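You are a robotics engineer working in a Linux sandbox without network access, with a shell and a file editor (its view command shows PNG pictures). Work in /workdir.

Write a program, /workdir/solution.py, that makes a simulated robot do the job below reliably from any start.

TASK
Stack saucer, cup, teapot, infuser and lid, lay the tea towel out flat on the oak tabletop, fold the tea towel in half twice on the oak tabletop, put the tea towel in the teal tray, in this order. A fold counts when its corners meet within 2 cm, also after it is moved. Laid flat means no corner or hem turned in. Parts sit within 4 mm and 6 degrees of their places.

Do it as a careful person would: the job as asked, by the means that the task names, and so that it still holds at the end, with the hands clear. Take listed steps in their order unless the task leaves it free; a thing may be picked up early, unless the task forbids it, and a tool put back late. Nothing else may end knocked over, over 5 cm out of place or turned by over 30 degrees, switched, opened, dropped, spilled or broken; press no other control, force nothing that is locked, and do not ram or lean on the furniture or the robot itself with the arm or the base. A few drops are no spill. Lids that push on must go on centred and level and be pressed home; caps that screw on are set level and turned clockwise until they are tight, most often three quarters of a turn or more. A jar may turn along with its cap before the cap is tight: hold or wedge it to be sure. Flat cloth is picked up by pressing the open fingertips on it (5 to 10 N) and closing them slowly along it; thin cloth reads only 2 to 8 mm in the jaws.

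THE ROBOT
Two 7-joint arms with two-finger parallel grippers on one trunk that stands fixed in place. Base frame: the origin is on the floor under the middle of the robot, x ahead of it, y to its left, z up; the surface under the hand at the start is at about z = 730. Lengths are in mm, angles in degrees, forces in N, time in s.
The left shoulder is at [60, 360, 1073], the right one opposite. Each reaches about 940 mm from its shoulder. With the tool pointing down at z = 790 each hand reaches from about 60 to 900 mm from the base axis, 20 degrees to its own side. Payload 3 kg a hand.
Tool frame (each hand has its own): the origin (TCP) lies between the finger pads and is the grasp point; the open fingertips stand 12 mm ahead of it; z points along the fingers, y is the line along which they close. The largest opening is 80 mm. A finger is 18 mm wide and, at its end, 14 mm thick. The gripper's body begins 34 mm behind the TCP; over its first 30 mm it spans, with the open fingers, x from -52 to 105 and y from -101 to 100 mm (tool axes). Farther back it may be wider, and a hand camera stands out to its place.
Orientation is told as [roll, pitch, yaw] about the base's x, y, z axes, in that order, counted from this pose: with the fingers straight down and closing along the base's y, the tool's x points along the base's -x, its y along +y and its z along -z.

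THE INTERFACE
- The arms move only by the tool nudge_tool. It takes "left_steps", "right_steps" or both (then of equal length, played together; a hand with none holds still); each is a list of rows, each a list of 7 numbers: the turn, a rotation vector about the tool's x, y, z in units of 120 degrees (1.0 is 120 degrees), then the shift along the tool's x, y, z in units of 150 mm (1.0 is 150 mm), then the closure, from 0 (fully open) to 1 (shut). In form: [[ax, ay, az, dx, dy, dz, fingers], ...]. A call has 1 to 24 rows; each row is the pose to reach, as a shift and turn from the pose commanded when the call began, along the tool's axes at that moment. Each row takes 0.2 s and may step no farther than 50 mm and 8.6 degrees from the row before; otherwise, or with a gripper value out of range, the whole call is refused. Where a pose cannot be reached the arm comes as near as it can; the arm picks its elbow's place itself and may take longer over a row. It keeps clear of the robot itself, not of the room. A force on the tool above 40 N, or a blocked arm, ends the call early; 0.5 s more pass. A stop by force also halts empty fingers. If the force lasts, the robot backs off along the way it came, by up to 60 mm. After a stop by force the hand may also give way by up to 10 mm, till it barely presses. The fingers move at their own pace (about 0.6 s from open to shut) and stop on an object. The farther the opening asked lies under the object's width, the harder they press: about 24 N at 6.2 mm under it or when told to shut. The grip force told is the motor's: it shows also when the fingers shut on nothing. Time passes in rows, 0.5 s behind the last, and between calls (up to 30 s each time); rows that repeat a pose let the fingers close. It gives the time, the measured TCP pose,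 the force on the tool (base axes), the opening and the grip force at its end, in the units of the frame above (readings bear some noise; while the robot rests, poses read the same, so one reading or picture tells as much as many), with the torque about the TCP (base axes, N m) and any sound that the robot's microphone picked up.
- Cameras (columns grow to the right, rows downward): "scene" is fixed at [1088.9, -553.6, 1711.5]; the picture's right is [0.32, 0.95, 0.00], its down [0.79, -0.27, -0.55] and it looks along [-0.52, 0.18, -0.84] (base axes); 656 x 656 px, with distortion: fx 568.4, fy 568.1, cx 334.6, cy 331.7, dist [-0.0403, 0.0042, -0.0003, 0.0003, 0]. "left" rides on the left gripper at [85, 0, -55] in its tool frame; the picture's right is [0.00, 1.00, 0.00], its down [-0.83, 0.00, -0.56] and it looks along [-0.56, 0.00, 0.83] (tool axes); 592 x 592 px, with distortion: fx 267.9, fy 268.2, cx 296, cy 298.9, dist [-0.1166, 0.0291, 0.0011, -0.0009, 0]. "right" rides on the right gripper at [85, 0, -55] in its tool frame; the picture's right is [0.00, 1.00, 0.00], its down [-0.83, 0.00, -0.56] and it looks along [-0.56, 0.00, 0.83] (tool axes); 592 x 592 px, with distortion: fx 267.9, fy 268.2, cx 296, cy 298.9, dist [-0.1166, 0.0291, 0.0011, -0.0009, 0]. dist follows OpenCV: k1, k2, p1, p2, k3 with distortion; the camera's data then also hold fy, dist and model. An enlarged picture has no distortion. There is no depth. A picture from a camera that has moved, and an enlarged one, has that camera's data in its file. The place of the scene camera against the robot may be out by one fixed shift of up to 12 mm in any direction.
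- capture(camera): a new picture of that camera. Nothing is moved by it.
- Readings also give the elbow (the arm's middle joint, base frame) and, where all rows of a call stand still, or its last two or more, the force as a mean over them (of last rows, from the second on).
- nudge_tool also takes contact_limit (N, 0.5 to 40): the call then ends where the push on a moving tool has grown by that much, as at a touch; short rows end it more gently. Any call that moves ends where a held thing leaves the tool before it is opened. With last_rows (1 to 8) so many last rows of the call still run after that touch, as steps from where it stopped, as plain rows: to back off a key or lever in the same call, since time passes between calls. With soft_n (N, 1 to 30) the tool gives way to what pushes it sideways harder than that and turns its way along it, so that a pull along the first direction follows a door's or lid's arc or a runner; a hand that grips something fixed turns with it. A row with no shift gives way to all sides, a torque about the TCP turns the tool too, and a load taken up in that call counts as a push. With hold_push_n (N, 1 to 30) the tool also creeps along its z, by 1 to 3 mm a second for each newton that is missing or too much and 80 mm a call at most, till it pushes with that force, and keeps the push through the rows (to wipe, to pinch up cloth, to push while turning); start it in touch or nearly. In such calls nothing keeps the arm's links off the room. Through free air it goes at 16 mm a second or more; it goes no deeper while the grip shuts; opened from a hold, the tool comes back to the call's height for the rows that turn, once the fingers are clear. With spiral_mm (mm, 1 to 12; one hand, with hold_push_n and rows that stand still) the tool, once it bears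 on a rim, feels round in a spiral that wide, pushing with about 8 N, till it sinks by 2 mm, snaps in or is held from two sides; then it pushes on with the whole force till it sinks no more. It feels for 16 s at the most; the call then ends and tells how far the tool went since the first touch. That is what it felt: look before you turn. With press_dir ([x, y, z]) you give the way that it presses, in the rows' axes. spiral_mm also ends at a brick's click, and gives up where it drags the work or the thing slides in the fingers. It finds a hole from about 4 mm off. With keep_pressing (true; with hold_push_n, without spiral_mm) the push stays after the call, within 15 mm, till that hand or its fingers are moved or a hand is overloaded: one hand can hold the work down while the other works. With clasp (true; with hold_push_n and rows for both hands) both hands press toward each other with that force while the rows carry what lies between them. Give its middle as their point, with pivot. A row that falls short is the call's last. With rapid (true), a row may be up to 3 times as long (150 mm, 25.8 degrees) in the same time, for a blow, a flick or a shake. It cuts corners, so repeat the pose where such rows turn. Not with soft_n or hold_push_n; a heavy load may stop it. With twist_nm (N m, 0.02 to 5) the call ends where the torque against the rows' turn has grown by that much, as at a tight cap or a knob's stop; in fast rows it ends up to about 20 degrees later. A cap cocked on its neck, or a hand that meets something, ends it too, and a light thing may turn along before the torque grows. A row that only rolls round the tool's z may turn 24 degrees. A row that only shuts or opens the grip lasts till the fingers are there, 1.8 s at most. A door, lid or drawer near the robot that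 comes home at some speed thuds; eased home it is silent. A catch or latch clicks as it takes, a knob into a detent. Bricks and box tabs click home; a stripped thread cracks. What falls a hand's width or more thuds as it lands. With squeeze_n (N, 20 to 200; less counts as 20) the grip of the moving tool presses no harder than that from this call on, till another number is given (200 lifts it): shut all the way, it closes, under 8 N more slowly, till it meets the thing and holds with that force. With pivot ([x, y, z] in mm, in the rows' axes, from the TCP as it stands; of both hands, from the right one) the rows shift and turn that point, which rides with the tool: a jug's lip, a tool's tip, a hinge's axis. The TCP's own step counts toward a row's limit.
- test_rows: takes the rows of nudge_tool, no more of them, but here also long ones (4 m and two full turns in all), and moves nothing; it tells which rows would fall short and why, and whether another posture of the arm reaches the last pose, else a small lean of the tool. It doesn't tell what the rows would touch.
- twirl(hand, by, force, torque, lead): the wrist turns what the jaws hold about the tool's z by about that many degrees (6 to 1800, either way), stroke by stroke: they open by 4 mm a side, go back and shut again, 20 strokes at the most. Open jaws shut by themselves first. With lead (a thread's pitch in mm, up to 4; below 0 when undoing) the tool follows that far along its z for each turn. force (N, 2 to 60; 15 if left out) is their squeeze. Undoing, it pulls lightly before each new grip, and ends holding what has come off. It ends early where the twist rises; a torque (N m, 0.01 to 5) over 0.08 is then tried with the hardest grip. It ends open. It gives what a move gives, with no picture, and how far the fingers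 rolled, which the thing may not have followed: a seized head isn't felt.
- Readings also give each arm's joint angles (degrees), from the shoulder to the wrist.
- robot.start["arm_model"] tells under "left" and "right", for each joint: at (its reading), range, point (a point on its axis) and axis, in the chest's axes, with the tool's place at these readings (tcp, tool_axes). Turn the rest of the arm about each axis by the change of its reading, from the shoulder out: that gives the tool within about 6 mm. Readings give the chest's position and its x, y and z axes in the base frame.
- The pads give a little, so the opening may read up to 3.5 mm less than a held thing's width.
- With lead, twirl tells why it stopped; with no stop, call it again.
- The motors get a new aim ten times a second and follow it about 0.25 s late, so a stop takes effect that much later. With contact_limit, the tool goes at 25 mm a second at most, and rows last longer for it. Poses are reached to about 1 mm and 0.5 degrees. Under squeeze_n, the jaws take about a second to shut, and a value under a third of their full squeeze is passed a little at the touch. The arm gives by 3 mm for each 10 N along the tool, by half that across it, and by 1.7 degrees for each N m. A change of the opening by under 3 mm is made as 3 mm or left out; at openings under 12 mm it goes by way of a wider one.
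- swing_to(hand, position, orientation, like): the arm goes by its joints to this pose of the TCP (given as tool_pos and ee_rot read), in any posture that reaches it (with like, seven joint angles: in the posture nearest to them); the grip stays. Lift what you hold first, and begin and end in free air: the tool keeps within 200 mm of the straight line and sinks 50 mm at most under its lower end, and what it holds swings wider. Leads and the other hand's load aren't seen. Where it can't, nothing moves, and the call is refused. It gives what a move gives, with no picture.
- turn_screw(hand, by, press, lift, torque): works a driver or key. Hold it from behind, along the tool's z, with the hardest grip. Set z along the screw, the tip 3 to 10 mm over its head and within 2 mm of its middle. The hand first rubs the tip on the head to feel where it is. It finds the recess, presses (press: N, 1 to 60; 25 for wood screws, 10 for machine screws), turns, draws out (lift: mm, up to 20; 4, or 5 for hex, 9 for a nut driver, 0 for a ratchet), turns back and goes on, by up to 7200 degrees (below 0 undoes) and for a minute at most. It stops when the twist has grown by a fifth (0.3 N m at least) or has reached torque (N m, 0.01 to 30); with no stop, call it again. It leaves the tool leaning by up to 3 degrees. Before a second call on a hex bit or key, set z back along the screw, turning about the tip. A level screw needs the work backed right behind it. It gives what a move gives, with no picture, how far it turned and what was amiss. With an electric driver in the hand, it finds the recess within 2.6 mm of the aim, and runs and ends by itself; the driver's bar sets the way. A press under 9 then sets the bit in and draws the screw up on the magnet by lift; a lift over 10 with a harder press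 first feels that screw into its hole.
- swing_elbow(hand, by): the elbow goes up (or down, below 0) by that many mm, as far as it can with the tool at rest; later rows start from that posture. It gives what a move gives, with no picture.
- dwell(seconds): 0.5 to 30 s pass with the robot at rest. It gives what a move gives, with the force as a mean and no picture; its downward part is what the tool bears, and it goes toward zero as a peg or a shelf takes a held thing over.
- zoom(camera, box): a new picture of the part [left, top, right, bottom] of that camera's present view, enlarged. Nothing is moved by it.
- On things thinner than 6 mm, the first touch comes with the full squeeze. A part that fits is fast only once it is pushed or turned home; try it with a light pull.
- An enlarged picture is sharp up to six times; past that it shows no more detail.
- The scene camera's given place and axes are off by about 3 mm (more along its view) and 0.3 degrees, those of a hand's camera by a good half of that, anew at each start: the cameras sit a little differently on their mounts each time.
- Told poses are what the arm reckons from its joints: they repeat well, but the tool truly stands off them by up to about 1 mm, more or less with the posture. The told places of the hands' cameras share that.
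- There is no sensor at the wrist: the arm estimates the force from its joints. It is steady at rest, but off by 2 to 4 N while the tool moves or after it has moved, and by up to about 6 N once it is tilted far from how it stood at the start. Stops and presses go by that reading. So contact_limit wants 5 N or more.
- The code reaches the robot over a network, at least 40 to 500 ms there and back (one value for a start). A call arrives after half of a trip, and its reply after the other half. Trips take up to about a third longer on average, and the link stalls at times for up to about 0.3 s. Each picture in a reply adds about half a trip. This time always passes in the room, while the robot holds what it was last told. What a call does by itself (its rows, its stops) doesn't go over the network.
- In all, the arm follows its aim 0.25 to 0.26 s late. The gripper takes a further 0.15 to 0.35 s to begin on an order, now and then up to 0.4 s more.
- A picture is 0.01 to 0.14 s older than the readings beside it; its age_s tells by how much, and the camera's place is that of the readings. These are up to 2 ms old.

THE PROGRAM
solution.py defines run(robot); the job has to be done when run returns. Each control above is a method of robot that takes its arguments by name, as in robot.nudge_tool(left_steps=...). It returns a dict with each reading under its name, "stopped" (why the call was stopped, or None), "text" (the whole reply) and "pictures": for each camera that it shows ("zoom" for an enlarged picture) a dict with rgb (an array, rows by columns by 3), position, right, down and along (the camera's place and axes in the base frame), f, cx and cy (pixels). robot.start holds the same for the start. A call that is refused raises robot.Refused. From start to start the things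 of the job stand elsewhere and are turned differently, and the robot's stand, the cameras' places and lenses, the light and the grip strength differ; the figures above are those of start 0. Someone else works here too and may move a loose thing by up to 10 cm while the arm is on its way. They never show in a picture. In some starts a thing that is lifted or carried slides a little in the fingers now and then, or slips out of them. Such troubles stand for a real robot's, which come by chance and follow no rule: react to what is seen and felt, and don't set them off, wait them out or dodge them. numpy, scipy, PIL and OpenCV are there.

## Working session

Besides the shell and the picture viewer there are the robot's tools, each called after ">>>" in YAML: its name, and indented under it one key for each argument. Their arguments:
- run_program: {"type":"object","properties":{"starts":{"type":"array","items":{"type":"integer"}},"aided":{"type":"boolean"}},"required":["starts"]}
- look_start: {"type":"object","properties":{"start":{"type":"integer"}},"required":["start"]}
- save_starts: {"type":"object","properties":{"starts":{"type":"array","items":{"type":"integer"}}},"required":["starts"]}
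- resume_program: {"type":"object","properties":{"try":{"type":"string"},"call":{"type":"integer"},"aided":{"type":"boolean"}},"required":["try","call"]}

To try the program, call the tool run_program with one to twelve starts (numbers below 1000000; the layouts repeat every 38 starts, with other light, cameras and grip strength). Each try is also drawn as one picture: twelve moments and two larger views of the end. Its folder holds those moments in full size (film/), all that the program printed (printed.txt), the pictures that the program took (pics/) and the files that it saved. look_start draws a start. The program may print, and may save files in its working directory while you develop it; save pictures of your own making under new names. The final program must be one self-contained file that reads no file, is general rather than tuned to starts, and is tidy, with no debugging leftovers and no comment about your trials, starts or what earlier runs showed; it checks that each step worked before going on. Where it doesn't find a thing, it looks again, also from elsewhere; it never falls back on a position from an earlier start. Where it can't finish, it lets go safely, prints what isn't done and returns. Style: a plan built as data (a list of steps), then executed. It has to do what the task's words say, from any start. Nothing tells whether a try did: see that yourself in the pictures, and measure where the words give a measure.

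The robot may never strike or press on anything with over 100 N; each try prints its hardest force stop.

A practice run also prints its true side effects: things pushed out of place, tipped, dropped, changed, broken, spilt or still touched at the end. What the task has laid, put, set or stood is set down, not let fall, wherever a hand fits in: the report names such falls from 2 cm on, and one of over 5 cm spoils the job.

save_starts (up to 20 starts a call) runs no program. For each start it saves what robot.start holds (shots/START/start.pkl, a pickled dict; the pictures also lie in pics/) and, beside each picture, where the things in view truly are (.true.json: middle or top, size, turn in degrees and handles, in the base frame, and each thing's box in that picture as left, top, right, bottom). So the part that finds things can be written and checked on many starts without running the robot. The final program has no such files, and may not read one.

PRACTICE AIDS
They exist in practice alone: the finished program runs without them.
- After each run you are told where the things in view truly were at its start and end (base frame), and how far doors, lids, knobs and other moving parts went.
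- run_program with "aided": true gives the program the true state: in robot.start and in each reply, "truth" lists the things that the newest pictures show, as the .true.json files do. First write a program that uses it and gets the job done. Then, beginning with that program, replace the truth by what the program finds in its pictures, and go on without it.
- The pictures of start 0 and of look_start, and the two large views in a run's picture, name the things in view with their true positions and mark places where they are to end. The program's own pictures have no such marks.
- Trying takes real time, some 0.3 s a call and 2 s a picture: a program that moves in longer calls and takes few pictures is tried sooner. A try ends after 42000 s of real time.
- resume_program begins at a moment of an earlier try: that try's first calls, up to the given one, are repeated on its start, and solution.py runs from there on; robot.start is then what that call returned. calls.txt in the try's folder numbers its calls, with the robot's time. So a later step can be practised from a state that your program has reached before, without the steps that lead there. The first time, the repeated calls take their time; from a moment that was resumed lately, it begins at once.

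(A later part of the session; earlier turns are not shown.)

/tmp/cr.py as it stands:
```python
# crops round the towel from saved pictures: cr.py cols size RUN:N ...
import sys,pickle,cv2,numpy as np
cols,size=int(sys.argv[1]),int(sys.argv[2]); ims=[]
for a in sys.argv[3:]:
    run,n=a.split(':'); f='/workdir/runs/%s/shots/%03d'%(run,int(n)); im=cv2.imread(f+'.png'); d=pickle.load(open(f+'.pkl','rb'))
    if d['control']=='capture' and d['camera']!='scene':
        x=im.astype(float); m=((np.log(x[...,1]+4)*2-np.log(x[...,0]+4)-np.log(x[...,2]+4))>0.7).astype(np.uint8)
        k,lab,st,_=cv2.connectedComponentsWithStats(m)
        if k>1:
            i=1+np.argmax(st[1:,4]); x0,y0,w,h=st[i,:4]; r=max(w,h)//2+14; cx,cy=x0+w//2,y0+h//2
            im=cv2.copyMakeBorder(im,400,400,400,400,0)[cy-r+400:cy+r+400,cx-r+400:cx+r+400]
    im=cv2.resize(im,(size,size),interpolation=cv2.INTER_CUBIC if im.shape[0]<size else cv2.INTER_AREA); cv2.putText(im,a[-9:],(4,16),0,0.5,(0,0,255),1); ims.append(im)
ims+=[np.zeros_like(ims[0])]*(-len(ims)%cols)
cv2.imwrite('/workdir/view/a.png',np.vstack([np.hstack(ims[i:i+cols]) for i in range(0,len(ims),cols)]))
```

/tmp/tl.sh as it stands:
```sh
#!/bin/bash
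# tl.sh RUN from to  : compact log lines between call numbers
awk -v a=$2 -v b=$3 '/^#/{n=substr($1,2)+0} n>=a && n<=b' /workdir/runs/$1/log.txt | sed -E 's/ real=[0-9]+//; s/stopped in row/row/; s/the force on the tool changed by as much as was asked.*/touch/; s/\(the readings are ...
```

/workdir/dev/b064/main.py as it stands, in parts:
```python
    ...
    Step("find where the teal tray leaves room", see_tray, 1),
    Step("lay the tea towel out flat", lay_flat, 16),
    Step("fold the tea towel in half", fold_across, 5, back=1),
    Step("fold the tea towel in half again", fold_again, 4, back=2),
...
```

```bash
cd /workdir; cat dev/poses.py; cat dev/x29.py; cat dev/k.txt; for r in 533 534 539 542 547; do echo $r; grep -n -B1 -E "> (tray |fold )" runs/064_start$r/log.txt | grep -v "^--" | cut -c1-260 | tail -6; done
```

```text
POSES = {0: ([561.0, -400.0], 0.0, [493.0, -701.0], -2.0), 1: ([711.0, -50.0], 0.0, [643.0, -353.0], -1.0), 2: ([644.0, 78.0], 45.0, [783.0, -198.0], 47.0), 3: ([611.0, -50.0], 0.0, [537.0, -345.0], -3.0), 4: ([611.0, -400.0], 0.0, [490.0, -695.0], -5.0), 5: ([611.0, -400.0], 0.0, [543.0, -700.0], 1.0), 6: ([611.0, -50.0], 0.0, [524.0, -345.0], 5.0), 7: ([661.0, 0.0], 0.0, [622.0, -304.0], -3.0), 8: ([561.0, -400.0], 0.0, [475.0, -712.0], 0.0), 9: ([680.0, 43.0], 45.0, [825.0, -234.0], 46.0), 10: ([644.0, 149.0], 45.0, [824.0, -87.0], 46.0), 11: ([711.0, -50.0], 0.0, [607.0, -350.0], 1.0), 12: ([680.0, 114.0], 45.0, [817.0, -166.0], 43.0), 13: ([680.0, 43.0], 45.0, [823.0, -226.0], 47.0), 14: ([680.0, 43.0], 45.0, [812.0, -248.0], 42.0), 15: ([611.0, -50.0], 0.0, [533.0, -353.0], -3.0), 16: ([611.0, -50.0], 0.0, [519.0, -351.0], 0.0), 17: ([661.0, 0.0], 0.0, [623.0, -301.0], -2.0), 18: ([680.0, 43.0], 45.0, [851.0, -217.0], 45.0), 19: ([611.0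, -50.0], 0.0, [524.0, -347.0], -5.0), 20: ([680.0, 114.0], 45.0, [836.0, -144.0], 42.0), 21: ([611.0, -50.0], 0.0, [521.0, -358.0], -2.0), 22: ([680.0, 43.0], 45.0, [845.0, -197.0], 46.0), 23: ([680.0, 43.0], 45.0, [839.0, -238.0], 45.0), 24: ([680.0, 43.0], 45.0, [853.0, -209.0], 47.0), 25: ([611.0, -50.0], 0.0, [498.0, -354.0], -1.0), 26: ([511.0, -50.0], 0.0, [436.0, -351.0], 0.0), 27: ([511.0, -50.0], 0.0, [438.0, -351.0], 1.0), 28: ([661.0, 0.0], 0.0, [580.0, -306.0], -3.0), 29: ([644.0, 78.0], 45.0, [803.0, -178.0], 40.0), 30: ([680.0, 43.0], 45.0, [847.0, -207.0], 40.0), 31: ([680.0, 43.0], 45.0, [829.0, -221.0], 45.0), 32: ([511.0, -350.0], 0.0, [416.0, -652.0], 4.0), 33: ([661.0, 0.0], 0.0, [557.0, -295.0], -6.0), 34: ([644.0, 78.0], 45.0, [787.0, -205.0], 49.0), 35: ([611.0, -50.0], 0.0, [560.0, -340.0], -3.0), 36: ([680.0, 43.0], 45.0, [845.0, -198.0], 46.0), 37: ([680.0, 43.0], 45.0, [828.0, -227.0], 40.0)}

def setup(job):
    c, a, b, ba = POSES[START % 38]; job.table = tb = Frame((*c, 0), a)
    job.tray = Frame((*b, 0), ba) if b else Frame(tb.at(-80, -300), a)
    job.tea_tray = Frame(tb.at(-71, 278), tb.angle); z = 4.
    for p in PARTS: job.placings[p] = Placing(tb.at(-176, 230, z), UP, tb.angle); z += p.seat
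    job.placings[SAUCER] = Placing(tb.at(-176, 230, 4.), UP); job.towel = tb.at(-80, -20)
    job.placings[Part('other', 110., 72., 0, (), ())] = Placing(tb.at(0, 290, 4.), UP)
def true_outline(job):
    C = np.array(truth(job.rig, 'tea towel')['own_corners'], float); o = Outline.__new__(Outline)
    if np.cross(C[1] - C[0], C[2] - C[1])[2] < 0: C = C[::-1]
    o.rim = np.vstack([np.linspace(C[i], C[(i + 1) % 4], int(norm(C[i] - C[(i + 1) % 4]) / 2), endpoint=False) for i in range(4)]); o.middle = C.mean(0)
    return o
def miss(job, what, angle=None):
    C = np.array(truth(job.rig, 'tea towel')['own_corners'], float)
    if START >= 0 and 'scene' in job.rig.robot.start['pictures'] and 'Mock' not in str(type(job.rig.robot)):
        x, y = np.clip(View(job.rig.robot.start['pictures']['scene']).project(np.array(truth(job.rig, 'tea towel')['centre'], float)), 85, 570)
        job.rig.call('zoom', camera='scene', box=[int(x - 80), int(y - 80), int(x + 80), int(y + 80)])
    if angle is None: angle = job.table.angle if job.crease is None else job.crease
    L = Frame(C.mean(0), angle).local(C); f = lambda v: str(np.round(v).astype(int).tolist()).replace(' ', '')
    D = [norm(C[i] - C[j]) for i, j in ((0, 3), (1, 2), (0, 1), (3, 2), (0, 2), (1, 3))]
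    log('   > MISS', what, f(L), 'f1', f(D[:2]), 'max', int(max(D)), 'top', int(truth(job.rig, 'tea towel').get('top_z', 0) - 730), 'w', [job.rig.width(h) for h in HANDS if job.holds(h)], 't', job.rig.reading['time_s'])
def slide(job, point, yaw, shift, gap, force=7.0):
    options = []
    for hand in HANDS:
        for cost, poses in press_poses(job, hand, [(0.0, point, yaw)], gap):
            p, axes = poses[hand]
            options.append((cost + job.pose_cost(hand, p + shift, axes, gap, job.posts()) + 30 * (hand == 'left'), poses))
    poses = reachable(job, options, gap); hand, = poses
    press(job, poses, gap, force, False)
    job.rig.move(hand, (job.rig.aim[hand][0] + shift,), (), step=15.0, hold_push_n=force)
    return hand

def fold_across(job):
    rig = job.rig
    frame, size = job.outline.box(job.table.angle)
    shift = job.table.u * 135.0
    hand = slide(job, frame.at(0, 0), frame.angle + 90, shift, OPEN)
    frame = Frame(frame.centre + shift, frame.angle); middle = frame.at(0, 0); yaw = yaw_of(rig.aim[hand][1])
    peek(job, middle, 220, 'slid')
    rig.play([{hand: (), 'rows': 3}, {hand: (None, None, 22.0), 'rows': 4}, {hand: (None, None, 0.0)}], hold_push_n=12.0)
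    note('pinch', rig.width(hand)); peek(job, middle, 100, 'pinch2')
    for part in (((0, 50), (0, 110)), ((-120, 110),), ((-230, 115),), ((-270, 105), (-300, 60), (-315, 24))):
        convey(job, [{hand: (frame.at(u, 0, h), yaw)} for u, h in part], step=25.0); rig.move(hand, ()); peek(job, frame.at(part[-1][0] * 0.6 - 30, 0, 40), 170, 'roll')
    release(job, [hand], 30.0)
    job.towel = frame.at(-240.0, 0.0)
    job.outline = see_towel(job)
    frame, size = job.outline.box(job.table.angle)
    note('fold2', job.table.local(frame.centre), frame.angle - job.table.angle, size, truth(job.rig, 'tea towel')['top_z'], 'towel'); miss(job, 'fold2')

def put_away(job):
    rig = job.rig
    frame, size = job.outline.box(job.table.angle)
    tray = Frame(job.tray.centre, frame.angle + wrap(job.tray.angle - frame.angle, 180.0))
    shift = -tray.u * tray.local(frame.centre)[0]
    hand = slide(job, frame.at(0, 0), frame.angle + 90, shift, OPEN); release(job, [hand], OPEN)
    frame = Frame(frame.centre + shift, frame.angle); peek(job, frame.centre, 150, 'slid')
    grip = frame.at(0.0, 18.0 - size[1] / 2); v0 = tray.local(grip)[1]

    def stages_of(hand, yaw):
        turned = yaw + tray.angle - frame.angle
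        return [{hand: (tray.at(0, v, h), turned)} for v, h in ((v0 - 5, 45), (130, 70), (70, 70), (0, 62), (-52, 45), (-50, 28))]

    hand, stages = take_with_one_hand(job, grip, frame.angle, 60.0, 8.0, stages_of); peek(job, job.rig.aim[hand][0], 120, 'scoop')
    convey(job, stages[:3], step=20.0); job.rig.move(hand, ()); peek(job, job.rig.aim[hand][0], 150, 'rim')
    convey(job, stages[3:], step=20.0)
    release(job, [hand], 26.0)
    job.towel = tray.centre
    job.outline = see_towel(job)
    note('tray', job.tray.outside(TRAY_HALF, job.outline.rim).max(), 'towel'); miss(job, 'tray')

def run(robot):
    job = Job(robot); JOB.append(job); setup(job)
    try:
        job.outline = true_outline(job)
        fold_lengthwise(job, 60.)
        fold_across(job)
        put_away(job)
    except Exception:
        import traceback; log(traceback.format_exc())
3533
580-   > TRUE[[-263,-8,1],[-262,11,1],[-259,10,1],[-260,-1,2]] 0.26 outline(27% sure 1.00)
581:   > fold [-164.2, -54.9, 2.0] [-164.8, -54.8, 0.0] -89.44 [141.0, 199.7] [5.7, 1.2, 1.9, 2.7] 3.94 1.01 TRUE[[-263,-8,1],[-262,11,1],[-259,10,1],[-260,-1,2]] 0.26
587-#430 capture right real=1 
588:   > tray seen frame[641.0, -355.7] -1.6 frame[641.2, -355.6] -1.6
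627-   > TRUE[[-168,-234,5],[-116,-222,11],[-160,-223,6],[-163,-228,6]] 0.26 outline(27% sure 1.00)
628:   > tray [-100.3, -62.5, 2.0] [101.9, 88.0, 2.0] TRUE[[-168,-234,5],[-116,-222,11],[-160,-223,6],[-163,-228,6]] 0.26
534
596-   > TRUE[[-232,12,2],[-233,19,4],[-236,18,6],[-240,-1,1]] 0.26 outline(27% sure 1.00)
597:   > fold [-136.9, -52.5, 2.0] [-137.3, -52.4, 0.0] -91.80 [143.0, 200.1] [5.4, 2.2, 1.9, 2.5] 3.66 1.03 TRUE[[-232,12,2],[-233,19,4],[-236,18,6],[-240,-1,1]] 0.26
604-#445 capture right real=1 
605:   > tray seen frame[785.0, -200.2] 46.6 frame[785.2, -200.7] 46.9
630-   > TRUE[[-195,-221,7],[-194,-215,7],[-209,-249,11],[-199,-227,5]] 0.26 outline(27% sure 1.00)
631:   > tray [-110.2, -74.5, 2.0] [101.8, 78.2, 2.0] TRUE[[-195,-221,7],[-194,-215,7],[-209,-249,11],[-199,-227,5]] 0.26
539
514-   > TRUE[[18,-184,1],[25,-185,1],[30,-187,1],[18,-191,7]] 0.26 outline(27% sure 1.00)
515:   > fold [81.2, -85.6, 2.0] [81.4, -85.5, 0.0] 4.17 [143.2, 202.1] [2.7, 4.0, 4.6, 3.9] 2.76 1.04 TRUE[[18,-184,1],[25,-185,1],[30,-187,1],[18,-191,7]] 0.26
520-#382 capture right real=1 
521:   > tray seen frame[624.3, -302.1] -3.2 frame[622.9, -300.2] -3.4
560-   > TRUE[[-128,-212,7],[-130,-214,6],[-132,-215,5],[-131,-224,17]] 0.25 outline(25% sure 1.00)
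561:   > tray [-99.4, -59.8, 2.0] [102.9, 87.5, 2.0] TRUE[[-128,-212,7],[-130,-214,6],[-132,-215,5],[-131,-224,17]] 0.25
542
344-   > TRUE[[-259,17,3],[-269,-11,1],[-259,16,2],[-243,3,4]] 0.27 outline(28% sure 1.00)
345:   > fold [-165.6, -49.7, 2.0] [-165.3, -49.3, 0.0] -88.55 [145.7, 202.6] [8.5, 4.4, 2.1, 3.2] 5.66 1.06 TRUE[[-259,17,3],[-269,-11,1],[-259,16,2],[-243,3,4]] 0.27
352-#261 capture right real=3 
353:   > tray seen frame[824.2, -83.1] 45.9 frame[823.9, -83.1] 46.1
397-   > TRUE[[-117,-237,10],[-116,-266,5],[-118,-225,5],[-99,-235,7]] 0.25 outline(25% sure 1.00)
398:   > tray [-83.0, -83.2, 2.0] [118.7, 76.1, 2.0] TRUE[[-117,-237,10],[-116,-266,5],[-118,-225,5],[-99,-235,7]] 0.25
547
376-   > TRUE[[-4,-186,4],[-13,-174,1],[4,-181,1],[1,-190,4]] 0.28 outline(27% sure 1.00)
377:   > fold [58.6, -85.4, 2.0] [59.2, -84.6, 0.0] 2.99 [142.9, 204.2] [7.5, 8.4, 5.4, 7.3] 6.29 1.04 TRUE[[-4,-186,4],[-13,-174,1],[4,-181,1],[1,-190,4]] 0.28
382-#279 capture right real=2 
383:   > tray seen frame[536.1, -353.5] -2.8 frame[536.6, -351.9] -3.7
423-   > TRUE[[-181,-225,7],[-171,-221,5],[-178,-232,5],[-179,-241,10]] 0.25 outline(25% sure 1.00)
424:   > tray [-107.5, -72.5, 2.0] [98.0, 78.6, 2.0] TRUE[[-181,-225,7],[-171,-221,5],[-178,-232,5],[-179,-241,10]] 0.25
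```

```bash
cd /workdir; for r in 533 534 539 542 547; do awk '/^#/{n=substr($1,2)+0; if($2=="capture")c=n} /> (tray \[|fold )/{printf "%s:%d ", $2, c}' runs/064_start$r/log.txt; echo; done; python /tmp/cr.py 3 480 064_start533:425 064_start534:440 064_start542:256 2>&1 | tail -1; ls runs/064_start533/shots | tail -24 | tr '\n' ' '
```

```text
fold:248 fold:280 fold:393 fold:424 tray:461 
fold:410 fold:438 tray:463 
fold:349 fold:378 tray:413 
fold:226 fold:254 tray:299 
fold:246 fold:275 tray:311 
FileNotFoundError: [Errno 2] No such file or directory: '/workdir/runs/064_start534/shots/440.pkl'
422.pkl 422.png 424.pkl 424.png 425.pkl 425.png 430.pkl 430.png 440.pkl 440.png 442.pkl 442.png 443.pkl 443.png 452.pkl 452.png 454.pkl 454.png 456.pkl 456.png 461.pkl 461.png 462.pkl 462.png 
```

```bash
cd /workdir; python /tmp/cr.py 3 500 064_start533:424 064_start534:438 064_start539:378 064_start533:461 064_start534:463 064_start539:413
```

```text
(no output)
```

View /workdir/view/a.png

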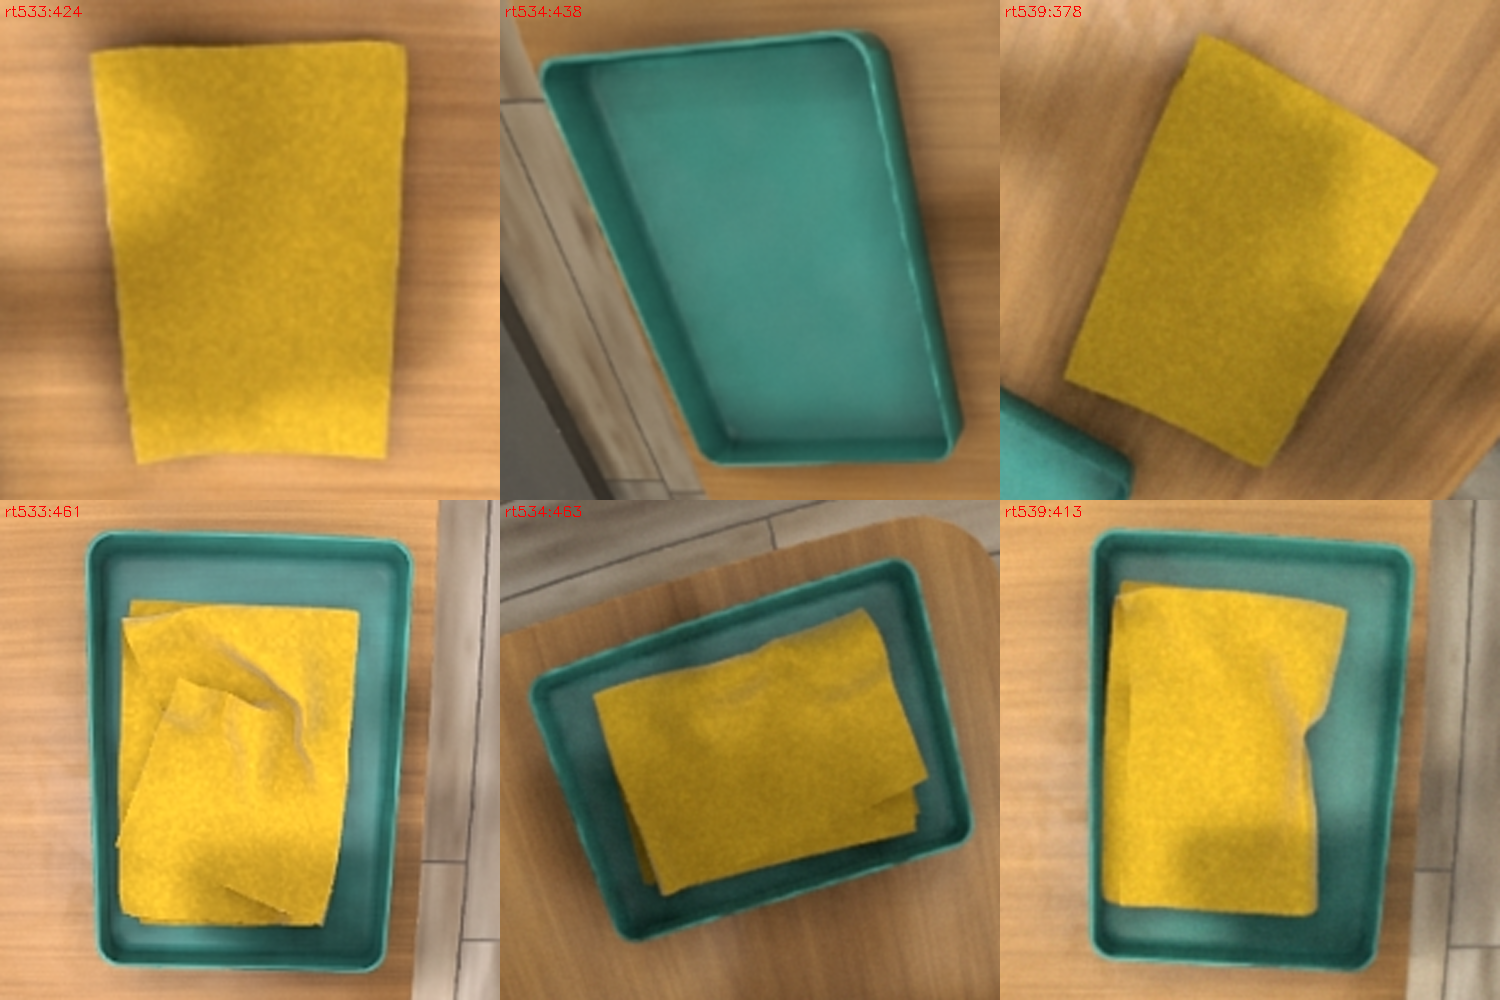

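```bash
cd /workdir; /tmp/tl.sh 064_start539 383 414 170 | grep -v "TRUE\[" | cut -c1-170; for r in 533 534 542 547 564; do echo == $r; grep -n -B12 "MISS scoop" runs/064_start$r/log.txt | grep nudge | head -5 | sed -E 's/^[0-9]+-//; s/ real=[0-9]+//; s/nudge_tool //; s/, /,/g' | cut -c1-120; done
```

```text
#384 R[21] [738.3,-126.4,834.4] [1.4,-1.4,72.6] F[-0.2,0.0,1.7] w79.5/0 t=564.1 
#385 R[4] [746.1,-86.4,803.6] [0.2,0.2,94.2] F[0.0,0.2,1.7] w79.5/0 t=565.4 
#386 R[3] [746.6,-86.4,748.6] [0.1,0.1,94.1] F[-1.1,0.5,3.4] w79.5/1 t=566.5 
#387 R[6] [746.5,-86.3,748.0] [-0.1,0.1,94.1] F[-0.74,-0.18,5.94] w79.9/0 t=568.3 
#388 R[15] [638.7,-78.8,746.9] [0.2,-0.2,-3.3] F[2.1,0.4,7.6] w79.5/0 t=571.9 
#389 R[1] [638.7,-78.8,746.9] [0.2,-0.2,-3.2] F[2.1,0.46,7.53] w79.5/0 t=572.6 
#390 R[4] [637.0,-78.3,832.2] [0.1,0.1,-3.2] F[-0.3,0.7,0.8] w79.5/0 t=573.9 
#392 R[9] [637.6,-75.9,1087.8] [-0.1,0.2,-0.1] F[0.0,0.3,0.2] w79.5/0 t=576.6 
#393 capture right 
#394 R[11] [637.8,-75.6,1087.3] [0.3,-0.2,-179.8] F[-0.2,0.3,0.4] w79.5/0 t=579.4 
#395 capture right 
#396 zoom scene 
>MISS slid [[-5,3,1],[3,2,1],[7,0,1],[-4,-4,6]] f1 [9,4] max 13 top 18 w [] t 579.4
>reach 0 7.64 ((r [-24.5,-131.9] -180.78 0.08))
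#398 R[9] [638.6,-131.8,801.5] [0.3,-0.4,179.5] F[0.3,0.4,2.2] w59.7/0 t=582.2 
#399 R[3] [638.7,-132.1,746.3] [0.3,-0.3,179.5] F[1.0,-0.2,2.4] w59.4/0 t=583.4 
#400 R[15] [639.1,-130.0,745.5] [0.1,-0.4,179.7] F[0.18,1.24,8.62] w21.8/3 t=588.1 
#401 R[2] [638.1,-132.2,748.2] [0.4,-0.6,179.6] F[0.8,0.7,1.0] w21.1/0 t=589.0 
#402 R[1] [638.1,-132.2,748.2] [0.4,-0.7,179.6] F[0.73,0.65,1.05] w21.1/0 t=589.8 
#403 R[4] [638.4,-132.5,749.3] [0.4,-0.5,179.6] F[0.39,0.04,1.55] w3.6/25 t=591.6 
#404 zoom scene 
>MISS scoop [[-8,2,1],[-1,1,1],[5,-1,1],[4,-2,9]] f1 [14,6] max 14 top 27 w [3.6] t 591.6
#405 R[11] [628.4,-217.0,855.1] [0.0,0.4,176.5] F[0.5,1.7,0.5] w3.3/24 t=594.4 
#406 zoom scene 
>MISS rim [[-8,-2,1],[1,0,2],[5,-2,1],[2,4,12]] f1 [15,4] max 15 top 131 w [3.3] t 594.4
#407 R[10] [622.8,-330.1,758.4] [0.1,0.5,176.4] F[0.8,-0.2,4.3] w3.3/24 t=597.1 
#408 zoom scene 
>MISS in [[-4,1,6],[-2,0,6],[-1,-2,5],[8,1,17]] f1 [16,2] max 16 top 36 w [3.3] t 597.1
#409 R[1] [622.0,-329.8,757.9] [0.1,0.4,176.4] F[0.43,-0.14,2.12] w26.4/0 t=598.1 
#410 R[4] [621.7,-329.7,846.0] [0.1,0.5,176.4] F[0.4,0.3,0.7] w26.4/0 t=599.5 
#412 R[9] [554.7,-301.9,1082.2] [-0.2,17.3,179.6] F[-0.5,-0.1,0.1] w79.9/0 t=602.0 
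#413 capture right 
#414 zoom scene 
>MISS tray [[-5,2,7],[-2,0,6],[-1,-2,5],[8,0,17]] f1 [16,2] max 15 top 35 w [] t 602.0
== 533
#445 R[9] [647.0,-185.7,800.2] [0.4,0.1,178.3] F[-0.4,-0.9,-1.9] w60.1/0 t=718.9 
#446 R[3] [647.6,-185.4,745.9] [0.2,0.2,178.3] F[-2.2,1.1,3.0] w60.1/0 t=720.1 
#447 R[15] [648.9,-185.1,746.2] [-0.2,0.6,178.1] F[-2.78,2.09,8.62] w20.5/1 t=724.8 STOP stopped in row 15 (right hand):
#448 R[1] [647.9,-185.0,745.7] [-0.1,-0.1,178.7] F[-0.3,-0.1,4.1] w20.5/1 t=725.6 
#449 R[2] [647.4,-184.7,750.9] [-0.1,-0.2,178.6] F[-1.0,0.1,-0.6] w20.5/0 t=726.6 
== 534
#447 R[13] [625.8,-95.5,804.2] [-0.4,0.3,42.6] F[0.7,-3.1,-0.7] w60.1/0 t=814.0 
#448 R[3] [625.3,-95.7,748.0] [-0.4,0.3,42.7] F[1.6,-1.7,-2.0] w60.1/0 t=815.3 
#449 R[15] [627.3,-94.3,746.0] [-0.2,-0.1,42.6] F[-0.69,-1.07,8.42] w20.3/0 t=819.7 STOP stopped in row 15 (right hand):
#450 R[1] [625.7,-96.1,745.8] [0.3,0.1,43.1] F[2.0,-0.4,1.7] w20.5/0 t=820.6 
#451 R[2] [625.9,-96.0,751.6] [0.2,0.1,43.1] F[1.1,-1.0,-1.0] w20.3/0 t=821.8 
== 542
#282 R[21] [701.6,34.4,803.1] [-0.2,0.2,45.3] F[-0.5,-1.9,-0.6] w60.1/0 t=512.3 
#283 R[1] [701.7,34.7,802.8] [-0.1,0.0,45.2] F[-0.6,-1.21,-0.18] w60.1/0 t=513.2 
#284 R[3] [701.5,34.9,747.2] [-0.1,0.0,45.2] F[1.0,-0.8,0.8] w60.1/0 t=514.5 
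#285 R[15] [703.3,36.4,745.3] [0.1,-0.1,45.2] F[-1.62,-0.12,8.3] w23.9/0 t=519.9 STOP stopped in row 14 (right hand): th
#286 R[2] [702.1,34.8,744.4] [0.2,0.0,45.1] F[0.8,-1.7,7.6] w22.4/0 t=521.7 
== 547
#295 R[9] [546.6,-183.1,800.2] [0.3,-0.2,177.4] F[-0.5,0.5,-1.9] w59.8/0 t=480.0 
#296 R[3] [547.1,-183.4,746.0] [0.2,-0.1,177.4] F[-0.4,0.5,0.7] w59.8/0 t=481.3 
#297 R[15] [547.3,-182.6,745.9] [-0.3,0.0,177.6] F[-1.58,1.48,8.45] w20.6/1 t=485.1 STOP stopped in row 15 (right hand):
#298 R[1] [547.7,-183.5,745.8] [-0.3,0.0,177.6] F[0.3,2.4,2.9] w20.6/1 t=486.0 
#299 R[2] [548.2,-183.6,752.0] [-0.2,0.0,177.6] F[0.0,0.3,-1.0] w20.3/0 t=487.1 
== 564
#342 R[13] [396.5,-481.3,802.0] [-0.3,0.2,4.2] F[0.3,-0.4,-0.2] w60.0/0 t=520.0 
#343 R[3] [396.7,-481.0,746.2] [-0.2,0.2,4.3] F[1.2,-0.8,1.3] w59.8/0 t=521.2 
#344 R[15] [397.2,-480.4,745.4] [0.2,0.2,4.5] F[-0.22,-0.37,8.11] w23.0/4 t=524.8 
#345 R[2] [397.2,-481.2,749.0] [-0.2,0.3,4.5] F[-0.8,-0.7,-1.0] w21.5/0 t=525.7 STOP stopped in row 2 (right hand): the 
#346 R[1] [397.1,-480.4,752.1] [0.3,0.2,4.5] F[-0.4,-1.0,-0.7] w21.5/0 t=526.5 
```

```bash
cd /workdir; for r in 532 536 540 564; do echo == $r; grep -n -E "FAILED" runs/064_start$r/log.txt | sed -E 's/   > FAILED//; s/lay the tea towel out flat/FLAT/; s/fold the tea towel in half/FOLD/' | cut -c1-110; done
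```

```text
== 532
270: FLAT no way was found to spread the towel 276.40
308: FLAT no place was found to hang the towel 282.40
316: FLAT no place was found to hang the towel 282.40
324: FLAT no place was found to hang the towel 282.40
453: FLAT a corner or hem of the towel is turned in 445.50
465: FLAT the towel was not gripped by both hands 461.20
484: FLAT the towel was not gripped by both hands 489.60
503: FLAT the towel was not gripped by both hands 518.30
588: FLAT the towel's next corner did not show 631.40
590: FLAT no place was found to hang the towel 631.40
592: FLAT no place was found to hang the towel 631.40
594: FLAT no place was found to hang the towel 631.40
617: FLAT the towel was not gripped 672.30
737: FOLD the hands did not get through with the towel 831.00
846: FLAT the towel slipped out of the fingers 930.10
934: FLAT no way was found to hang the towel by its diagonal 981.20
== 536
269: FLAT the towel did not open on the table 342.70
380: FOLD no way was found to lay the fold down 483.60
399: FLAT the hanging towel was not seen 503.70
413: FLAT the hanging towel was not seen 513.80
427: FLAT the hanging towel was not seen 523.60
485: FLAT the towel's next corner did not show 612.80
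487: FLAT no place was found to hang the towel 612.80
489: FLAT no place was found to hang the towel 612.80
491: FLAT no place was found to hang the towel 612.80
574: FLAT the towel's next corner did not show 731.50
576: FLAT no place was found to hang the towel 731.50
578: FLAT no place was found to hang the towel 731.50
580: FLAT no place was found to hang the towel 731.50
637: FLAT the way of the left hand was barred 751.50
670: FLAT the way of the left hand was barred 758.60
703: FLAT the way of the left hand was barred 765.50
== 540
218: FLAT the towel slipped out of the fingers 300.70
293: FLAT the towel's next corner did not show 401.90
295: FLAT no place was found to hang the towel 401.90
297: FLAT no place was found to hang the towel 401.90
299: FLAT no place was found to hang the towel 401.90
437: FLAT a corner or hem of the towel is turned in 622.50
449: FLAT the towel was not gripped by both hands 640.40
468: FLAT the towel was not gripped by both hands 675.60
487: FLAT the towel was not gripped by both hands 710.60
506: FLAT the towel was not gripped by both hands 745.50
525: FLAT the towel was not gripped by both hands 780.30
544: FLAT the towel was not gripped by both hands 815.00
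563: FLAT the towel was not gripped by both hands 849.00
582: FLAT the towel was not gripped by both hands 885.30
736: FOLD again the towel's edges do not meet 1119.90
883: FOLD no way was found to lay the fold down 1323.50
== 564
112: put the infuser in the teapot the infuser was not gripped 119.40
479: put the tea towel in the teal tray the towel does not lie inside the tray 540.30
601: FLAT no way was found to spread the towel 681.80
636: FLAT the hands did not get through with the towel 723.50
708: FLAT the hands did not get through with the towel 792.60
793: FLAT no way was found to spread the towel 867.30
854: FLAT the hands did not get through with the towel 909.20
926: FLAT no way was found to spread the towel 970.00
1032: FLAT no way was found to spread the towel 1062.00
1067: FLAT the hands did not get through with the towel 1102.50
1102: FLAT the hands did not get through with the towel 1139.70
1144: FLAT the hands did not get through with the towel 1172.00
1229: FLAT the towel's next corner did not show 1280.70
1231: FLAT no place was found to hang the towel 1280.70
1233: FLAT no place was found to hang the towel 1280.70
1235: FLAT no place was found to hang the towel 1280.70
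1413: FOLD the towel's edges do not meet 1508.10
```

```bash
cd /workdir; cat dev/ik.py; n=$(awk '/^#/{n=substr($1,2)+0} /no way was found to lay the fold/{print n; exit}' runs/064_start540/log.txt); echo $n; /tmp/tl.sh 064_start540 $((n-22)) $n 260 | grep -v "^>TRUE" | cut -c1-260
```

```text
exec(open('/workdir/dev/ld.py').read())
S0=pickle.load(open('/workdir/shots/3/start.pkl','rb')); M=S0['arm_model']; CH=np.array([0,0,1073.])
def fk(h,q):
    m=M[h]; R=np.eye(3); t=np.zeros(3); P=[];A=[]
    for a,p,d in zip(np.array(m['axis']),np.array(m['point']),np.array(q)-m['at']):
        P.append(R@p+t+CH); A.append(R@a); r=turn(a,d); t=t+R@(p-r@p); R=R@r
    return R@m['tcp']+t+CH, R@np.array(m['tool_axes']).T, np.array(P), np.array(A)
def ik(h,q,p,axes,n=30):
    q=np.array(q,float); lo,hi=np.array(M[h]['range']).T
    for _ in range(n):
        c,R,P,A=fk(h,q); e=np.r_[(p-c)/300,Rotation.from_matrix(axes@R.T).as_rotvec()]
        J=np.vstack([np.cross(A,c-P).T/300,A.T]); Ji=J.T@np.linalg.inv(J@J.T+1e-3*np.eye(6))
        x=(q-(lo+hi)/2)/((hi-lo)/2); g=-0.05*x**5; g[2]-=0.003*x[2]
        q=np.clip(q+np.degrees(np.clip(Ji@e+(np.eye(7)-Ji@J)@g,-.2,.2)),lo,hi)
    c,R,P,A=fk(h,q); return q,norm(c-p),angle_between(R,axes),P
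def follow(h,poses,q=None):
    q=M[h]['at'] if q is None else q; p0,a0=fk(h,q)[:2]; worst=0
    for p,a in poses:
        w=Rotation.from_matrix(a0.T@a).as_rotvec(); n=int(max(norm(p-p0)/60,norm(w)/0.2))+1
        for s in np.arange(1,n+1)/n:
            q,e,r,P=ik(h,q,p0+(p-p0)*s,a0@Rotation.from_rotvec(w*s).as_matrix(),5)
        q,e,r,P=ik(h,q,p,a,10); worst=max(worst,e); p0,a0=p,a
    return q,worst,P
660
#638 R[6] [608.5,-467.6,743.9] [0.1,0.0,-4.7] F[-1.04,1.28,5.84] w80.0/0 t=1286.8  stops so far: 9,the hardest at 69 N
#639 R[6] [668.9,-449.9,743.7] [0.0,0.2,-0.2] F[0.0,-2.0,6.7] w80.0/0 t=1289.0  stops so far: 9,the hardest at 69 N
#640 R[1] [668.8,-450.0,743.8] [0.0,0.2,-0.2] F[0.14,-1.87,6.41] w80.0/0 t=1290.0  stops so far: 9,the hardest at 69 N
#641 R[4] [668.4,-448.2,829.5] [0.0,0.3,-0.2] F[-0.5,1.4,-0.6] w80.0/0 t=1291.8  stops so far: 9,the hardest at 69 N
#643 R[9] [486.5,-447.2,1087.2] [0.3,-0.2,-14.6] F[-0.5,-0.6,-0.5] w80.0/0 t=1295.0  stops so far: 9,the hardest at 69 N
#644 capture right 
#645 R[11] [486.3,-447.1,1087.6] [-0.1,0.2,165.3] F[0.1,0.4,1.3] w80.0/0 t=1298.8  stops so far: 9,the hardest at 69 N
#646 capture right 
>flat [-78.6,-47.3,0.0] -0.22 [398.6,273.3] [3.7,2.7,3.4,4.1] 3.03 [3.9,5.8,4.9,2.9] TRUE[[-278,-179,1],[-277,92,1],[118,91,1],[118,-184,1]] 1.0
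>STEP fold the tea towel in half 1298.80 2334
>ends ([-78.9,-162.9,0.0] [-80.2,68.4,0.0]) TRUE[[-278,-179,1],[-277,92,1],[118,91,1],[118,-184,1]] 1.0
>reach 0 58.99 ((l [-80.2,68.4] -89.68 10.00) (r [-78.9,-162.9] -269.68 10.00))
#648 L[21] [590.6,-126.1,848.2] [-3.0,-7.5,-67.5] F[1.1,-0.7,-2.3] w49.9/0 R[21] [486.8,-547.4,847.7] [1.5,8.3,102.2] F[1.5,0.0,-0.1] w49.6/0 t=1305.8  stops so far: 9,the hardest at 69 N
#649 L[6] [484.0,-332.9,802.1] [-0.2,-9.4,-89.4] F[1.3,-0.3,-0.7] w49.9/0 R[6] [484.9,-566.5,803.0] [-0.2,10.0,90.5] F[-0.7,0.4,1.0] w49.6/0 t=1307.9  stops so far: 9,the hardest at 69 N
#650 L[3] [484.2,-332.1,746.2] [-0.2,-9.5,-89.3] F[1.5,-0.4,-0.7] w49.9/0 R[3] [485.0,-566.8,746.9] [-0.1,10.0,90.6] F[-1.2,1.1,0.2] w49.6/0 t=1309.4  stops so far: 9,the hardest at 69 N
#651 L[14] [485.5,-333.7,744.2] [-0.1,-9.9,-89.3] F[-0.32,0.49,8.15] w17.1/1 t=1313.3  stops so far: 9,the hardest at 69 N
#652 R[14] [485.4,-566.7,745.0] [-0.1,9.8,90.3] F[-0.88,0.37,8.56] w16.8/0 t=1317.4  stops so far: 9,the hardest at 69 N
>gathered TRUE[[-261,-182,1],[-260,93,1],[103,92,1],[102,-184,1]] 0.95
#653 L[2] [483.5,-333.5,744.8] [-0.3,-9.7,-89.3] F[1.1,-0.4,-1.6] w16.8/0 R[2] [484.7,-566.8,749.2] [-0.1,9.8,90.3] F[0.4,1.0,1.6] w16.5/0 t=1319.4  stops so far: 9,the hardest at 69 N
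#654 L[1] [483.6,-333.4,744.8] [-0.2,-9.7,-89.3] F[1.05,-0.46,-1.5] w16.8/0 R[1] [484.7,-566.9,749.1] [-0.1,9.8,90.3] F[0.38,0.93,1.59] w16.5/0 t=1320.6  stops so far: 9,the hardest at 69 N
#655 L[4] [483.6,-333.4,744.9] [-0.2,-9.7,-89.3] F[1.09,-0.48,-1.65] w3.5/0 R[4] [484.7,-566.8,749.2] [-0.1,9.8,90.3] F[0.39,0.93,1.6] w2.9/2 t=1323.5  stops so far: 9,the hardest at 69 N
>pinch ((3.50 0.40) (2.90 2.10)) TRUE[[-260,-182,1],[-260,93,1],[101,93,1],[102,-183,1]] 0.95
>width 0.00 398.64
>choose lay the fold down 162.67 2.53 
>choose lay the fold down 172.88 15.00 ((l [33.0,124.0,35.0] -74) (r [93.0,-101.0,35.0] 105))
#656 test_rows   left hand would fall short: row 3,4,5 (row 3: the arm would meet the other arm; short by 4.0 mm and 0.0 degrees; another posture of the arm reaches the last pose)
>choose lay the fold down 185.81 5.86 
>choose lay the fold down 191.49 9.66 ((l [53.0,144.0,35.0] -74) (r [113.0,-81.0,35.0] 105))
#657 test_rows   left hand would fall short: row 4,5 (row 4: the arm would meet the other arm; short by 86.0 mm and 7.0 degrees; another posture of the arm reaches the last pose)
>choose lay the fold down 203.92 1.05 
>choose lay the fold down 247.13 16.07 ((l [13.0,104.0,35.0] -74) (r [73.0,-121.0,35.0] 105))
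#658 test_rows   left hand would fall short: row 3,4,5,6 (row 3: the arm would meet the other arm; short by 8.0 mm and 1.0 degrees; another posture of the arm reaches the last pose)
>choose lay the fold down 254.03 5.94 
>choose lay the fold down 270.06 2.97 
>choose lay the fold down 339.47 9.62 ((l [-313.0,41.0,35.0] -74) (r [-253.0,-184.0,35.0] 105))
#659 test_rows   left hand would fall short: row 8 (row 8: the arm would meet the robot's body; short by 13.0 mm and 0.0 degrees; no clear posture reaches the last pose from here; it does with the tool turned by [-26.0,15.0,0.0] degrees about the base axes)
>choose lay the fold down 477.12 -2.41 
>choose lay the fold down 649.32 0.39 
>choose lay the fold down 1828.27 15.75 ((l [33.0,104.0,35.0] -74) (r [93.0,-121.0,35.0] 105))
#660 test_rows   left hand would fall short: row 4,5 (row 4: the arm would meet the other arm; short by 76.0 mm and 6.0 degrees; another posture of the arm reaches the last pose)
>choose lay the fold down 3939.22 -80.34 
>choose lay the fold down 8691.82 -24.79 
>FAILED fold the tea towel in half no way was found to lay the fold down 1323.50
```

```bash
cd /workdir; f(){ n=$(awk -v k="$2" '/^#/{n=substr($1,2)+0} index($0,k){c++; if(c=='${3:-1}'){print n; exit}}' runs/064_start$1/log.txt); echo "== $1 $2 $n"; /tmp/tl.sh 064_start$1 $((n-${4:-6})) $n 400 | grep -v -E "^>(TRUE|convey|look)" | sed -E 's/stops so far.*//; s/TRUE\[.*//' | cut -c1-${5:-250}; }; f 540 "not gripped by both" 2 8; f 536 "was barred" 1 12 230; f 564 "did not get through" 1 4 330; f 564 "did not get through" 2 4 330; f 532 "did not get through" 1 5 330; f 561 "did not get through" 1 4 330
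```

```text
== 540 not gripped by both 351
#343 capture right 
>reach 0 65.49 ((l [-250.2,72.7] -68.09 0.08) (r [-239.7,-179.3] 88.64 0.08))
#345 L[21] [461.4,-155.1,904.2] [0.2,0.0,-49.4] F[0.9,1.2,-1.5] w41.5/0 R[21] [348.7,-560.2,848.1] [-1.1,2.3,93.5] F[1.0,0.5,2.3] w42.0/0 t=662.0  
#346 L[8] [313.6,-330.9,803.8] [0.0,-0.1,-68.1] F[1.4,0.6,-0.3] w41.5/0 R[8] [323.6,-582.5,804.0] [0.1,0.1,88.5] F[1.0,1.3,1.2] w42.0/0 t=664.6  
#347 L[3] [313.6,-331.3,748.5] [0.0,-0.1,-68.1] F[-0.2,-0.1,-0.5] w41.5/0 R[3] [323.7,-583.0,748.1] [0.1,0.1,88.5] F[-0.6,1.0,2.2] w42.0/0 t=666.1  
#348 L[13] [314.3,-333.1,744.1] [-0.1,-0.4,-68.1] F[-0.05,0.76,7.27] w28.7/0 R[13] [324.2,-582.9,744.7] [-0.1,0.2,88.5] F[-1.04,1.16,7.35] w29.0/0 t=669.5 STOP row 9 (right hand): the force on the tool passed its limit at 61 N 
>gathered 
#349 L[2] [314.2,-332.9,749.8] [-0.1,-0.4,-68.2] F[0.0,1.0,-2.1] w13.9/0 R[2] [324.4,-583.3,750.7] [-0.1,0.2,88.5] F[-0.2,3.0,0.2] w13.9/0 t=671.2  
#350 L[1] [314.2,-332.9,749.8] [-0.1,-0.4,-68.2] F[-0.03,0.99,-2.05] w13.9/0 R[1] [324.4,-583.3,750.7] [-0.1,0.2,88.5] F[-0.14,2.96,0.19] w13.9/0 t=672.4  
#351 L[4] [314.2,-332.9,749.8] [-0.1,-0.4,-68.2] F[-0.02,0.96,-2.03] w0.0/28 R[4] [324.4,-583.3,750.7] [-0.1,0.2,88.5] F[-0.13,2.96,0.17] w0.0/29 t=675.6  
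>pinch ((0.00 28.10) (0.00 29.30)) 
>FAILED lay the tea towel out flat the towel was not gripped by both hands 675.60
>STEP lay the tea towel out flat 675.60 1433
== 536 was barred 452
#440 test_rows   left hand would fall short: row 1 (row 1: the arm would meet the other arm; short by 129.0 mm and 26.0 degrees; another posture of the arm reaches the last pose)
#441 test_rows   left hand would fall short: row 1 (row 1: the arm would meet the other arm; short by 127.0 mm and 26.0 degrees; no clear posture reaches the last pose from here; it does with the tool turned by [-14.0,-4.0,0.0] de
#442 test_rows   left hand would fall short: row 1,2,3,4,5 (row 1: the arm would meet the other arm; short by 70.0 mm and 0.0 degrees; another posture of the arm reaches the last pose)
#443 test_rows   left hand would fall short: row 1 (row 1: the arm would meet the other arm; short by 130.0 mm and 27.0 degrees; another posture of the arm reaches the last pose)
#444 test_rows   left hand would fall short: row 1 (row 1: the arm would meet the other arm; short by 143.0 mm and 27.0 degrees; another posture of the arm reaches the last pose)
#445 test_rows   left hand would fall short: row 1 (row 1: the arm would meet the other arm; short by 191.0 mm and 27.0 degrees; another posture of the arm reaches the last pose)
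#446 test_rows   left hand would fall short: row 1 (row 1: the arm would meet the other arm; short by 143.0 mm and 24.0 degrees; another posture of the arm reaches the last pose)
#447 test_rows   left hand would fall short: row 1 (row 1: the arm would meet the other arm; short by 130.0 mm and 27.0 degrees; another posture of the arm reaches the last pose)
#448 test_rows   left hand would fall short: row 1 (row 1: the arm would meet the other arm; short by 191.0 mm and 24.0 degrees; another posture of the arm reaches the last pose)
#449 test_rows   left hand would fall short: row 1 (row 1: the arm would meet the other arm; short by 143.0 mm and 27.0 degrees; no clear posture reaches the last pose from here; it does with the tool turned by [-13.0,7.0,0.0] deg
#450 test_rows   left hand would fall short: row 1 (row 1: the arm would meet the other arm; short by 129.0 mm and 26.0 degrees; another posture of the arm reaches the last pose)
#451 test_rows   left hand would fall short: row 1 (row 1: the arm would meet the other arm; short by 127.0 mm and 26.0 degrees; no clear posture reaches the last pose from here; it does with the tool turned by [-14.0,-4.0,0.0] de
#452 L[21] [331.3,-318.3,866.2] [21.3,-16.0,-77.9] F[-2.5,-1.9,-0.6] w80.1/0 t=751.5  left hand out of reach,approached as far as the arm can: row 1 (row 1: the arm would meet the other arm; short by 35.0 mm and 0.0 degrees) harde
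>FAILED lay the tea towel out flat the way of the left hand was barred 751.50
>STEP lay the tea towel out flat 751.50 1598
== 564 did not get through 458
#454 L[19] [463.9,-97.7,1188.4] [0.4,0.2,-94.3] F[-1.2,-0.2,0.6] w2.0/21 R[19] [433.7,-466.9,1189.2] [0.1,-0.2,84.9] F[0.8,1.0,-0.3] w2.0/20 t=712.3 
>level l:c0@17 r:c2@22 sides[274,341,270,371]
>crown cost (36.97 86.49) (left right) -1.0
>choose hang the towel by its  42.44 12.00 ((l [-80.0,44.0,62.0] -89) (r [-79.0,-404.0,62.0] 90))
#456 L[15] [681.3,-344.0,1009.4] [50.0,-41.1,-109.4] F[-1.4,2.5,-2.6] w2.0/22 R[15] [682.8,-710.1,1003.9] [0.0,-0.3,89.7] F[-0.5,-1.1,0.0] w2.0/21 t=716.8  left hand out of reach,approached as far as the arm can: row 15 (row 15: the arm is stretched; short by 9.0 mm and 3.0 degrees)
#457 L[6] [679.3,-285.7,1012.2] [31.4,-28.0,-97.7] F[-2.2,-1.7,-1.5] w2.0/21 R[6] [682.2,-769.2,1003.7] [0.0,-0.4,89.7] F[-0.6,1.2,0.9] w2.0/21 t=719.9 
>stretch 483.58 
>crown l:c0@17 r:c2@21 sides[273,387,259,379] left 1.0
#458 L[15] [420.8,-278.4,807.3] [-1.8,2.3,-89.4] F[-0.6,-3.9,0.0] w2.0/21 R[15] [429.3,-768.7,791.5] [-0.1,-0.4,89.7] F[0.3,1.7,-0.8] w2.0/21 t=723.5 
>FAILED lay the tea towel out flat the hands did not get through with the towel 723.50
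>STEP lay the tea towel out flat 723.50 1607
>choose hand the towel over 40.23 57.37 ((l [-140.0,65.0,630.0] -90) (r [-140.0,-185.0,630.0] 88))
== 564 did not get through 502
#498 test_rows   left hand would fall short: row 9,10 (row 9: the arm would meet the other arm; short by 20.0 mm and 0.0 degrees; no clear posture reaches the last pose from here; it does with the tool turned by [-8.0,27.0,-10.0] degrees about the base axes)
>choose spread the towel 202.83 6.23 
>choose spread the towel 242.09 14.32 ((l [-306.0,69.0,40.0] 166) (r [-305.0,-165.0,40.0] 100))
#500 L[20] [609.4,-288.5,1154.9] [25.6,22.9,171.8] F[-0.7,2.3,-1.6] w2.0/21 R[20] [608.0,-508.5,1154.8] [-1.7,-8.0,101.3] F[1.0,0.6,0.7] w2.5/21 t=784.5 
#501 L[5] [608.7,-268.9,1154.9] [19.3,21.1,170.2] F[-1.3,-2.0,-1.4] w2.2/21 R[5] [607.9,-526.7,1155.0] [-0.7,-3.6,101.1] F[0.5,3.0,1.2] w2.5/21 t=786.3 STOP row 4 (left hand): touch
>stretch 257.80 
>edge l:c0@17 r:c1@29 sides[273,340,272,390] left 0.00 (-103 -169)
#502 L[21] [310.0,-271.0,892.0] [-0.4,-0.1,166.5] F[-1.2,-3.6,0.6] w2.2/21 R[21] [293.6,-525.3,872.7] [7.2,-8.6,100.2] F[0.8,3.4,0.3] w2.5/21 t=792.6  left hand out of reach,approached as far as the arm can: row 18 (row 18: the arm would meet the other arm; short by 26.0 mm and 0.0 degrees)
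>FAILED lay the tea towel out flat the hands did not get through with the towel 792.60
>STEP lay the tea towel out flat 792.60 1780
>choose hand the towel over 32.59 81.78 ((l [-180.0,104.0,630.0] 170) (r [-179.0,-144.0,630.0] 104))
== 532 did not get through 540
#535 L[1] [482.2,-334.9,747.7] [0.1,-10.2,-88.4] F[-0.69,0.02,0.46] w17.1/0 R[1] [486.5,-564.1,749.4] [0.2,10.0,91.6] F[-0.7,-0.5,-0.59] w19.1/0 t=824.1  
#536 L[4] [482.2,-334.9,747.8] [0.1,-10.2,-88.4] F[-0.72,0.01,0.6] w3.0/1 R[4] [486.4,-564.1,749.4] [0.2,10.0,91.6] F[-0.67,-0.49,-0.58] w2.9/2 t=827.0  
>pinch ((3.00 1.20) (2.90 1.80)) 
>width 0.00 398.73
>choose lay the fold down 140.55 14.11 ((l [44.0,134.0,35.0] -89) (r [44.0,-94.0,35.0] 90))
#538 L[8] [482.4,-335.9,958.4] [3.6,-6.6,-88.5] F[-0.6,-0.4,-1.1] w3.0/1 R[8] [486.8,-564.1,959.0] [0.0,0.3,91.3] F[0.6,-2.0,0.3] w2.9/2 t=829.5  
#539 zoom scene 
>MISS hang [[-19,144,31],[-14,-127,33],[14,-134,34],[19,118,39]] f1 [47,29] max 280 top 229 w [3.0,2.9] t 829.5
#540 L[13] [393.2,-305.1,956.6] [0.2,-0.5,-88.2] F[-0.2,0.0,-0.3] w3.0/1 R[13] [386.8,-529.7,956.5] [0.0,0.2,91.9] F[-0.8,0.1,1.0] w2.9/2 t=831.0  left hand out of reach,approached as far as the arm can: row 4 (row 4: the arm would meet the other arm; short by 10.0 mm and 1.0 degrees) 
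>FAILED fold the tea towel in half the hands did not get through with the towel 831.00
>STEP lay the tea towel out flat 831.00 1739
>choose hand the towel over 27.76 105.42 ((l [-179.0,184.0,630.0] -86) (r [-180.0,-65.0,630.0] 93))
== 561 did not get through 225
#221 R[1] [581.0,-23.2,746.5] [-0.4,0.0,61.7] F[-0.62,1.41,-0.12] w13.3/0 t=385.3 
#222 R[4] [581.0,-23.2,746.5] [-0.4,0.0,61.7] F[-0.57,1.4,-0.1] w2.3/42 t=387.8 
>pinch ((2.30 42.30)) 
>choose spread the towel 29.87 30.80 ((l [-318.0,65.0,40.0] -69) (r [-318.0,-169.0,40.0] 81))
#223 test_rows   left hand would fall short: row 9,10,11 (row 9: the arm would meet the other arm; short by 49.0 mm and 0.0 degrees; no clear posture reaches the last pose from here; it does with the tool turned by [5.0,-14.0,0.0] degrees about the base axes)
>choose spread the towel 32.12 30.80 ((l [-318.0,65.0,40.0] -69) (r [-318.0,-169.0,40.0] 111))
#225 L[20] [671.1,176.3,1133.4] [-2.8,-3.4,-27.9] F[0.4,0.8,-2.7] w2.0/42 R[20] [797.7,35.4,1140.4] [-24.5,13.1,147.7] F[-0.6,2.2,-0.6] w2.3/42 t=394.4  left hand out of reach,approached as far as the arm can: row 19 (row 19: the arm would meet the other arm; short by 8.0 mm and 2.0 degrees)
>FAILED lay the tea towel out flat the hands did not get through with the towel 394.40
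>STEP lay the tea towel out flat 394.40 834
>choose hand the towel over 17.48 99.41 ((l [60.0,75.0,630.0] -109) (r [-100.0,-115.0,630.0] 68))
```

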